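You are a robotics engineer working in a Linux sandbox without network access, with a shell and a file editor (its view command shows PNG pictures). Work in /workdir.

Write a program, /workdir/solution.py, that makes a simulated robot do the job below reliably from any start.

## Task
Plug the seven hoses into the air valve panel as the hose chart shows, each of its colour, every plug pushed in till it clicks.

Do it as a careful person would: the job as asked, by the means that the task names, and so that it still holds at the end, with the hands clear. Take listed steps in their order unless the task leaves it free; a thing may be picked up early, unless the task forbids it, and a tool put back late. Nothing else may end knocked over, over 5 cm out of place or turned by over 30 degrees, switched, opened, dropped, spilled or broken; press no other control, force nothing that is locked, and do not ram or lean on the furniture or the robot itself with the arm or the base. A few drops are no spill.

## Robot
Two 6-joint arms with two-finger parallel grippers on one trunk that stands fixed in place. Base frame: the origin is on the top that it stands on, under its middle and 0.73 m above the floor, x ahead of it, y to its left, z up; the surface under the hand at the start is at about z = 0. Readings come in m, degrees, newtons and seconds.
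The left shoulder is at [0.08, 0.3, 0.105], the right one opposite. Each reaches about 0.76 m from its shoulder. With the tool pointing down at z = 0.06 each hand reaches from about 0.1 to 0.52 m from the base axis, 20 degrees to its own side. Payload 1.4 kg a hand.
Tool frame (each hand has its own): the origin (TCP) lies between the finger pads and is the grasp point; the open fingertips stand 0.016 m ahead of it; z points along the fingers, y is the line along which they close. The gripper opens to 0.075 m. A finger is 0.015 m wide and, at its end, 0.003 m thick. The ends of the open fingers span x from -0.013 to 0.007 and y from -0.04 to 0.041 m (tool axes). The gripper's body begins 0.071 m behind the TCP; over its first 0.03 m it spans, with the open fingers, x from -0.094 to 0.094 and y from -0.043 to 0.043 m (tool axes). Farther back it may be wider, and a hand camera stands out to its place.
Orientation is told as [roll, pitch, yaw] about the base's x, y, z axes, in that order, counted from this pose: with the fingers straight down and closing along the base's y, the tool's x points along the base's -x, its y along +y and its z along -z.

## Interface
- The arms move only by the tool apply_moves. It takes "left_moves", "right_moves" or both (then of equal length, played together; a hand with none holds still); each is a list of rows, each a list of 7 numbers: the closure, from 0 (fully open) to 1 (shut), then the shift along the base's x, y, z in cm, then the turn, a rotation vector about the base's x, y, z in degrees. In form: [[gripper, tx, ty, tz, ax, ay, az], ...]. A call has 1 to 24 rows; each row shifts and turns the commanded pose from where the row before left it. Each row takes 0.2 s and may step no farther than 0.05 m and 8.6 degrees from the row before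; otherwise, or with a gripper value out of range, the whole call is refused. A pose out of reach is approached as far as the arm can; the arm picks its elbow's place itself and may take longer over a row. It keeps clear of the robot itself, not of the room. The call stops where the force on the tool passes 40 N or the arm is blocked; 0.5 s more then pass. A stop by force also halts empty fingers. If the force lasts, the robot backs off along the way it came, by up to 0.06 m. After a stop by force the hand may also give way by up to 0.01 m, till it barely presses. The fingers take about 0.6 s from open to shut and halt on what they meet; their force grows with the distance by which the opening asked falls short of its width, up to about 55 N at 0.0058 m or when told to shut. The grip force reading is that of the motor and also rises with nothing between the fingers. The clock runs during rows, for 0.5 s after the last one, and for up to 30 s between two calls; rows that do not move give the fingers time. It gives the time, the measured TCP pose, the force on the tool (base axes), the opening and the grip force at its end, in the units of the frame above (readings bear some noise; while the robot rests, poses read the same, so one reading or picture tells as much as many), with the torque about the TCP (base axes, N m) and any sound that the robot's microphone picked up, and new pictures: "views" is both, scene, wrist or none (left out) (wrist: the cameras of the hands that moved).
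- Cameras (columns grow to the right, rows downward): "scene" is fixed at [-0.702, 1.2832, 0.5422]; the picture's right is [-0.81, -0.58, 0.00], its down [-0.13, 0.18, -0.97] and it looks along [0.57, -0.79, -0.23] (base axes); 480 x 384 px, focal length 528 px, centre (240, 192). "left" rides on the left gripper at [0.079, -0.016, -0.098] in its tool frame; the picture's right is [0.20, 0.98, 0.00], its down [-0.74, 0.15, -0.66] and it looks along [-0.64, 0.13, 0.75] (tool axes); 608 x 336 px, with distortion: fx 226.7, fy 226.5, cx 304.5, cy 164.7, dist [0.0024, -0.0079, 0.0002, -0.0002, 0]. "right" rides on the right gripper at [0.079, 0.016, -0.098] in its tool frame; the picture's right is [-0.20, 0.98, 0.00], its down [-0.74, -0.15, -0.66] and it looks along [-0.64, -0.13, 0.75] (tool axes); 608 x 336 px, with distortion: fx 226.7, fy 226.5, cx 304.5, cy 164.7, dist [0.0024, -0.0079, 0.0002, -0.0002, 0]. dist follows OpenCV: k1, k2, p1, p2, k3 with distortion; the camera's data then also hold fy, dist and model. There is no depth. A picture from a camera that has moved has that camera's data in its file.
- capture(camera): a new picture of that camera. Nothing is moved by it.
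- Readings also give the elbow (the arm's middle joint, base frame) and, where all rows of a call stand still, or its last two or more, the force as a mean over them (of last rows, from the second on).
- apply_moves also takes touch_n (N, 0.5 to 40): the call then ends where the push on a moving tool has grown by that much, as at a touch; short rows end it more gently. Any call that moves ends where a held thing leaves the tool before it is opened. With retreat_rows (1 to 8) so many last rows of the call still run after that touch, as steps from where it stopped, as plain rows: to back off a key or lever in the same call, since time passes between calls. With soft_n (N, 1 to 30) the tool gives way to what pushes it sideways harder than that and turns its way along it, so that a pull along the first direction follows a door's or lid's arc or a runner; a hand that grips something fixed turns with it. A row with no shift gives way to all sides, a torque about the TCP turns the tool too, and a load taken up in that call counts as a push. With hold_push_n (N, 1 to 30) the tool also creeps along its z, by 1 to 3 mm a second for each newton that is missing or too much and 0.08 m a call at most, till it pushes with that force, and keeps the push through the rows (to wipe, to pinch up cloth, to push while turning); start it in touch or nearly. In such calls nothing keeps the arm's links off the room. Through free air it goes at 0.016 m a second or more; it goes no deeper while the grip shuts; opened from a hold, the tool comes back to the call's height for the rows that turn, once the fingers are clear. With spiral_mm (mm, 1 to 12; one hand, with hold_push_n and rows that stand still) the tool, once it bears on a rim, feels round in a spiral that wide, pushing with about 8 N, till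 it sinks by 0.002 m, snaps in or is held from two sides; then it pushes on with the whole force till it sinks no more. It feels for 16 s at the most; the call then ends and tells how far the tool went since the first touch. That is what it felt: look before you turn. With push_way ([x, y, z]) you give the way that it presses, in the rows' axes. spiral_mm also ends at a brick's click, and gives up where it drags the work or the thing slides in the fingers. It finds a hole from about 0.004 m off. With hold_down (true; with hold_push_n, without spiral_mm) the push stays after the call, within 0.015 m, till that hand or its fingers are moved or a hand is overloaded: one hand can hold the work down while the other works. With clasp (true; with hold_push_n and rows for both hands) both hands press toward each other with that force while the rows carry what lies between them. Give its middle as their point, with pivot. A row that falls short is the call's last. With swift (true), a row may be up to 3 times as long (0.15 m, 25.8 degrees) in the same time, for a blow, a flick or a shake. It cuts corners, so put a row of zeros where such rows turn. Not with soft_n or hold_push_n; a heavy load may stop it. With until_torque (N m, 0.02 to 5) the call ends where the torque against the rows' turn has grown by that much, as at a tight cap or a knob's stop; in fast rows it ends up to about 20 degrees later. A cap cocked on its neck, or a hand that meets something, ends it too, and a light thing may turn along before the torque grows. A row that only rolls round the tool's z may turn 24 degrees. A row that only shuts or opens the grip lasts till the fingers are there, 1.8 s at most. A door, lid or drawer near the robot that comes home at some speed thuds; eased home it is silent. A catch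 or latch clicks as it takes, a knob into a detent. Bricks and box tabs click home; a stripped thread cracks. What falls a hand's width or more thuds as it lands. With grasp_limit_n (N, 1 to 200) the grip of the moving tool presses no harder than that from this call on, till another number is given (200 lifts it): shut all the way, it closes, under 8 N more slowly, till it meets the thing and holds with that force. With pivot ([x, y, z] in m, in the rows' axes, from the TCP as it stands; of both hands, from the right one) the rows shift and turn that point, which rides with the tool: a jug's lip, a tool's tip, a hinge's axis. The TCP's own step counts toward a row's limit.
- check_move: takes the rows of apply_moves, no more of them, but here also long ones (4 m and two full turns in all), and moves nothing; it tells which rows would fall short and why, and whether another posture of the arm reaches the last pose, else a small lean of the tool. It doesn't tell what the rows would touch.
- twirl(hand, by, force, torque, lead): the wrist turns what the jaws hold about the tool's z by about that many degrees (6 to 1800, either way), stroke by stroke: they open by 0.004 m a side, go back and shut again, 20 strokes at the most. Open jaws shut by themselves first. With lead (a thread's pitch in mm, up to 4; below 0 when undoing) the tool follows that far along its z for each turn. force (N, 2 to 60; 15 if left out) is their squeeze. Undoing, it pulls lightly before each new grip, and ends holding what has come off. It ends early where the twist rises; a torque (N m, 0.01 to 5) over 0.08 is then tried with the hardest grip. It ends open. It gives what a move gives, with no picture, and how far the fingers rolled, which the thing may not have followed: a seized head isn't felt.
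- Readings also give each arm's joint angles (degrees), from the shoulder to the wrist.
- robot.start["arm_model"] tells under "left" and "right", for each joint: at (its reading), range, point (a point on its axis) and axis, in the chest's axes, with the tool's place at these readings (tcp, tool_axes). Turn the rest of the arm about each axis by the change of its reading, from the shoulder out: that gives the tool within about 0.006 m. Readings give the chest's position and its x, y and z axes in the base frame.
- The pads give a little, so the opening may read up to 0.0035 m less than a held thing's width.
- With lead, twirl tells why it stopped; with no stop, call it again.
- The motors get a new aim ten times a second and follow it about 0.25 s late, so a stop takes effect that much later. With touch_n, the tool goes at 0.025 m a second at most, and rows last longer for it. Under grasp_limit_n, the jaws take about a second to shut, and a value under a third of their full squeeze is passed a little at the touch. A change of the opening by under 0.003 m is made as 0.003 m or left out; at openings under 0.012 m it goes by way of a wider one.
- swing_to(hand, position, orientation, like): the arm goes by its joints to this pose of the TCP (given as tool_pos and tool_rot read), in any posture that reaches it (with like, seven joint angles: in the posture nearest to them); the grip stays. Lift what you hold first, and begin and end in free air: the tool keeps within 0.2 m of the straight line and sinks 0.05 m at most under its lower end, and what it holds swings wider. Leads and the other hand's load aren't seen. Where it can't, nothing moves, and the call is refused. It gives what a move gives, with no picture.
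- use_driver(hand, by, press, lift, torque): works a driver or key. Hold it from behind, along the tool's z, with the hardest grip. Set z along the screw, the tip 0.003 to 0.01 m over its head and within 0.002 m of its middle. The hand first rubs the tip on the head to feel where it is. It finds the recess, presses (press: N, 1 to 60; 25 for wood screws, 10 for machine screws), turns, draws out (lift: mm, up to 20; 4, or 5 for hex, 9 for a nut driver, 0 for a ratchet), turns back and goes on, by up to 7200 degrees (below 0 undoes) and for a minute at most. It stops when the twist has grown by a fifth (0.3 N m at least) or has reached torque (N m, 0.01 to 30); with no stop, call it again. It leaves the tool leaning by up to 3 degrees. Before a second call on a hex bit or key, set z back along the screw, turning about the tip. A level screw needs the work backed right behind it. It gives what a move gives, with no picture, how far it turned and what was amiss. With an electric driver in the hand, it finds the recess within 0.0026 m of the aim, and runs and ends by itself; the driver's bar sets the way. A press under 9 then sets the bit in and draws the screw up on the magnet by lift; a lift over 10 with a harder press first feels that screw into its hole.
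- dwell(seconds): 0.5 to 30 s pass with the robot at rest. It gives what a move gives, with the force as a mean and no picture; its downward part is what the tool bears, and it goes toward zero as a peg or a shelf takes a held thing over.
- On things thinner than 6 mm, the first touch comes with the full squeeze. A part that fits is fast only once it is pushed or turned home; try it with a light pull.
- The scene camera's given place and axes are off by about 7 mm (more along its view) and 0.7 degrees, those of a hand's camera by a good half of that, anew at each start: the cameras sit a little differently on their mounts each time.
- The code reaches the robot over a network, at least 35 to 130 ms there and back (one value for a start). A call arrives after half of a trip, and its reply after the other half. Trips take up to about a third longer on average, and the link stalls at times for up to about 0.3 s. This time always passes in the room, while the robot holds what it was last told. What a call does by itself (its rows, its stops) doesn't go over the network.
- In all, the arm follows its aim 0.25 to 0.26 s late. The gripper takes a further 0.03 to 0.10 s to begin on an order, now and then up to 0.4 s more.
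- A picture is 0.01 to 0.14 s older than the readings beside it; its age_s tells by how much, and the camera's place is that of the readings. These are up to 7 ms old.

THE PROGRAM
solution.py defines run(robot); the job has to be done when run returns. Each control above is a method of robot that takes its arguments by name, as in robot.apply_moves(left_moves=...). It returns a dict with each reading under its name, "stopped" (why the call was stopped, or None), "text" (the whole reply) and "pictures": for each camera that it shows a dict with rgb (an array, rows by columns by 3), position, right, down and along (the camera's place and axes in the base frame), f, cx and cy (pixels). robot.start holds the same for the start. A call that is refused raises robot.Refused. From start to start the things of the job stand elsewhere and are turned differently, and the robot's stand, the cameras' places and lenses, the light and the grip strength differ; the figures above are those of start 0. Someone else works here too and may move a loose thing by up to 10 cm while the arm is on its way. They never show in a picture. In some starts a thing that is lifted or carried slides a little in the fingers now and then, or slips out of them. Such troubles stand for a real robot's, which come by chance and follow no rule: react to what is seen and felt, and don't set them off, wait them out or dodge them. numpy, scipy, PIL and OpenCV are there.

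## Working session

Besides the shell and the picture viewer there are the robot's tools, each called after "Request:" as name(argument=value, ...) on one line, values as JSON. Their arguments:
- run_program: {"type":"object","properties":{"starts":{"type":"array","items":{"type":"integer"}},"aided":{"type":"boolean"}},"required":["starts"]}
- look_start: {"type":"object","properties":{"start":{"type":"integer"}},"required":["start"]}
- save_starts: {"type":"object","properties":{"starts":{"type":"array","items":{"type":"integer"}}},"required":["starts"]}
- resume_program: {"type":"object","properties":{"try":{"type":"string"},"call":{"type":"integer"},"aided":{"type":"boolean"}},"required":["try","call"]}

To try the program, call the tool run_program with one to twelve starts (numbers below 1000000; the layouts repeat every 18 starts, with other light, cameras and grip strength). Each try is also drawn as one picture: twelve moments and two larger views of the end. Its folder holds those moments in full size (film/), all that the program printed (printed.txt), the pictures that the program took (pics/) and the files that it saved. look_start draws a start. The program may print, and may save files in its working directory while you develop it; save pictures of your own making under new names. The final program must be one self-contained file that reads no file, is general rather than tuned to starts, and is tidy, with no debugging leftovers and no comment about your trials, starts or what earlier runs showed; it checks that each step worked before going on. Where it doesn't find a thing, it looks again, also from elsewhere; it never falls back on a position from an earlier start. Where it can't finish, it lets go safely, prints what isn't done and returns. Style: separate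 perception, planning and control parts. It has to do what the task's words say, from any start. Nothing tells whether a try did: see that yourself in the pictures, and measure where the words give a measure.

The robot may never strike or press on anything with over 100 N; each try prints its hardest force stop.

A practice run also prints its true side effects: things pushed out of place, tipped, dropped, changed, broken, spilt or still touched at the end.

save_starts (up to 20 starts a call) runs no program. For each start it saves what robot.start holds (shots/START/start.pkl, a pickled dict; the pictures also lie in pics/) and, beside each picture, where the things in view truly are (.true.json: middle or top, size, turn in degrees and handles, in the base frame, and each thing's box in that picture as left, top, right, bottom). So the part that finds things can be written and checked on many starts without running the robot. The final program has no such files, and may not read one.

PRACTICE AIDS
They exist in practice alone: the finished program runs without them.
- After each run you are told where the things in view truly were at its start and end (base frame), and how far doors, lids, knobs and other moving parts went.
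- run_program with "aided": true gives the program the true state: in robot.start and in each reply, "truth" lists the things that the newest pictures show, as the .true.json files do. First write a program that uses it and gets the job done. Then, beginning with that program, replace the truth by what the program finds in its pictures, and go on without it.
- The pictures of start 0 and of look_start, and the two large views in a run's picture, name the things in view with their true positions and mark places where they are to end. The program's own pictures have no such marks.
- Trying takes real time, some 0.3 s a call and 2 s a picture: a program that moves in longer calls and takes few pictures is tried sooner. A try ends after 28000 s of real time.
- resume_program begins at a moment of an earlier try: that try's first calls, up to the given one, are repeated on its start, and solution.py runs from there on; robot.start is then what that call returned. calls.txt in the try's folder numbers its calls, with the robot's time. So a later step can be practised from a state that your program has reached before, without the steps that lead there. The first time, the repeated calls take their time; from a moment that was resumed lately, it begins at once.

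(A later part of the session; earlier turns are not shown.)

View /workdir/v/a.png

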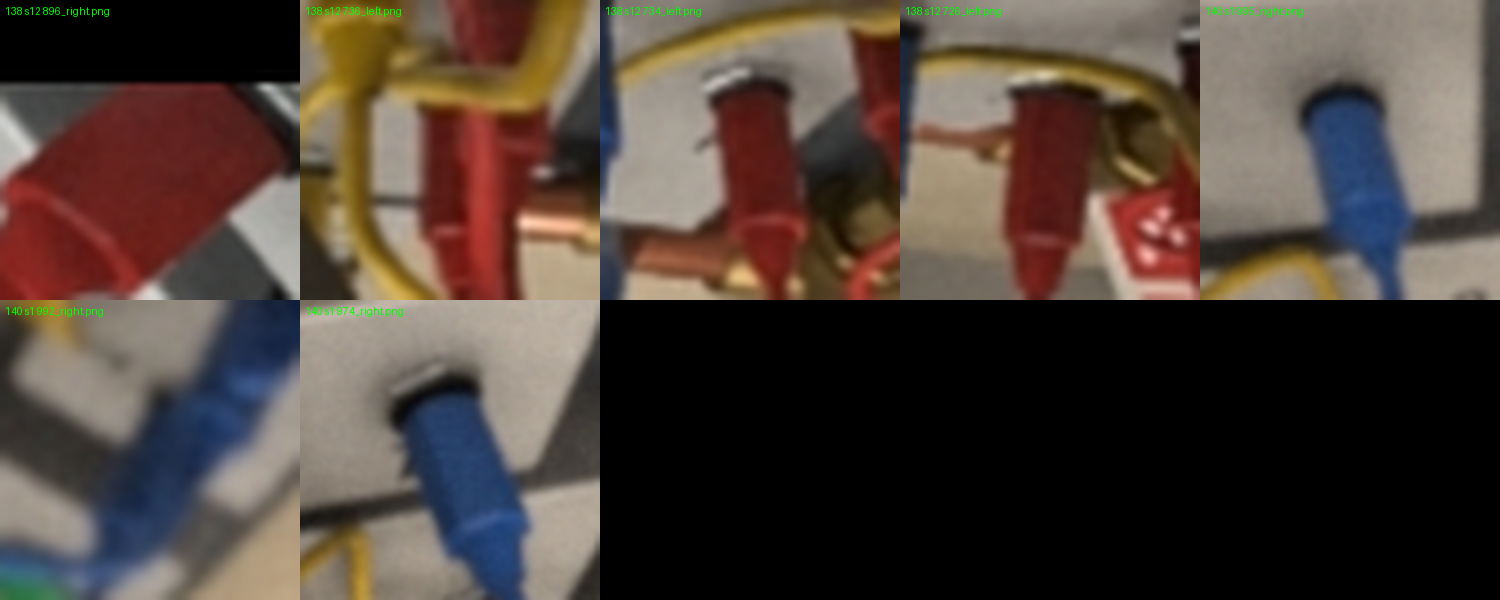

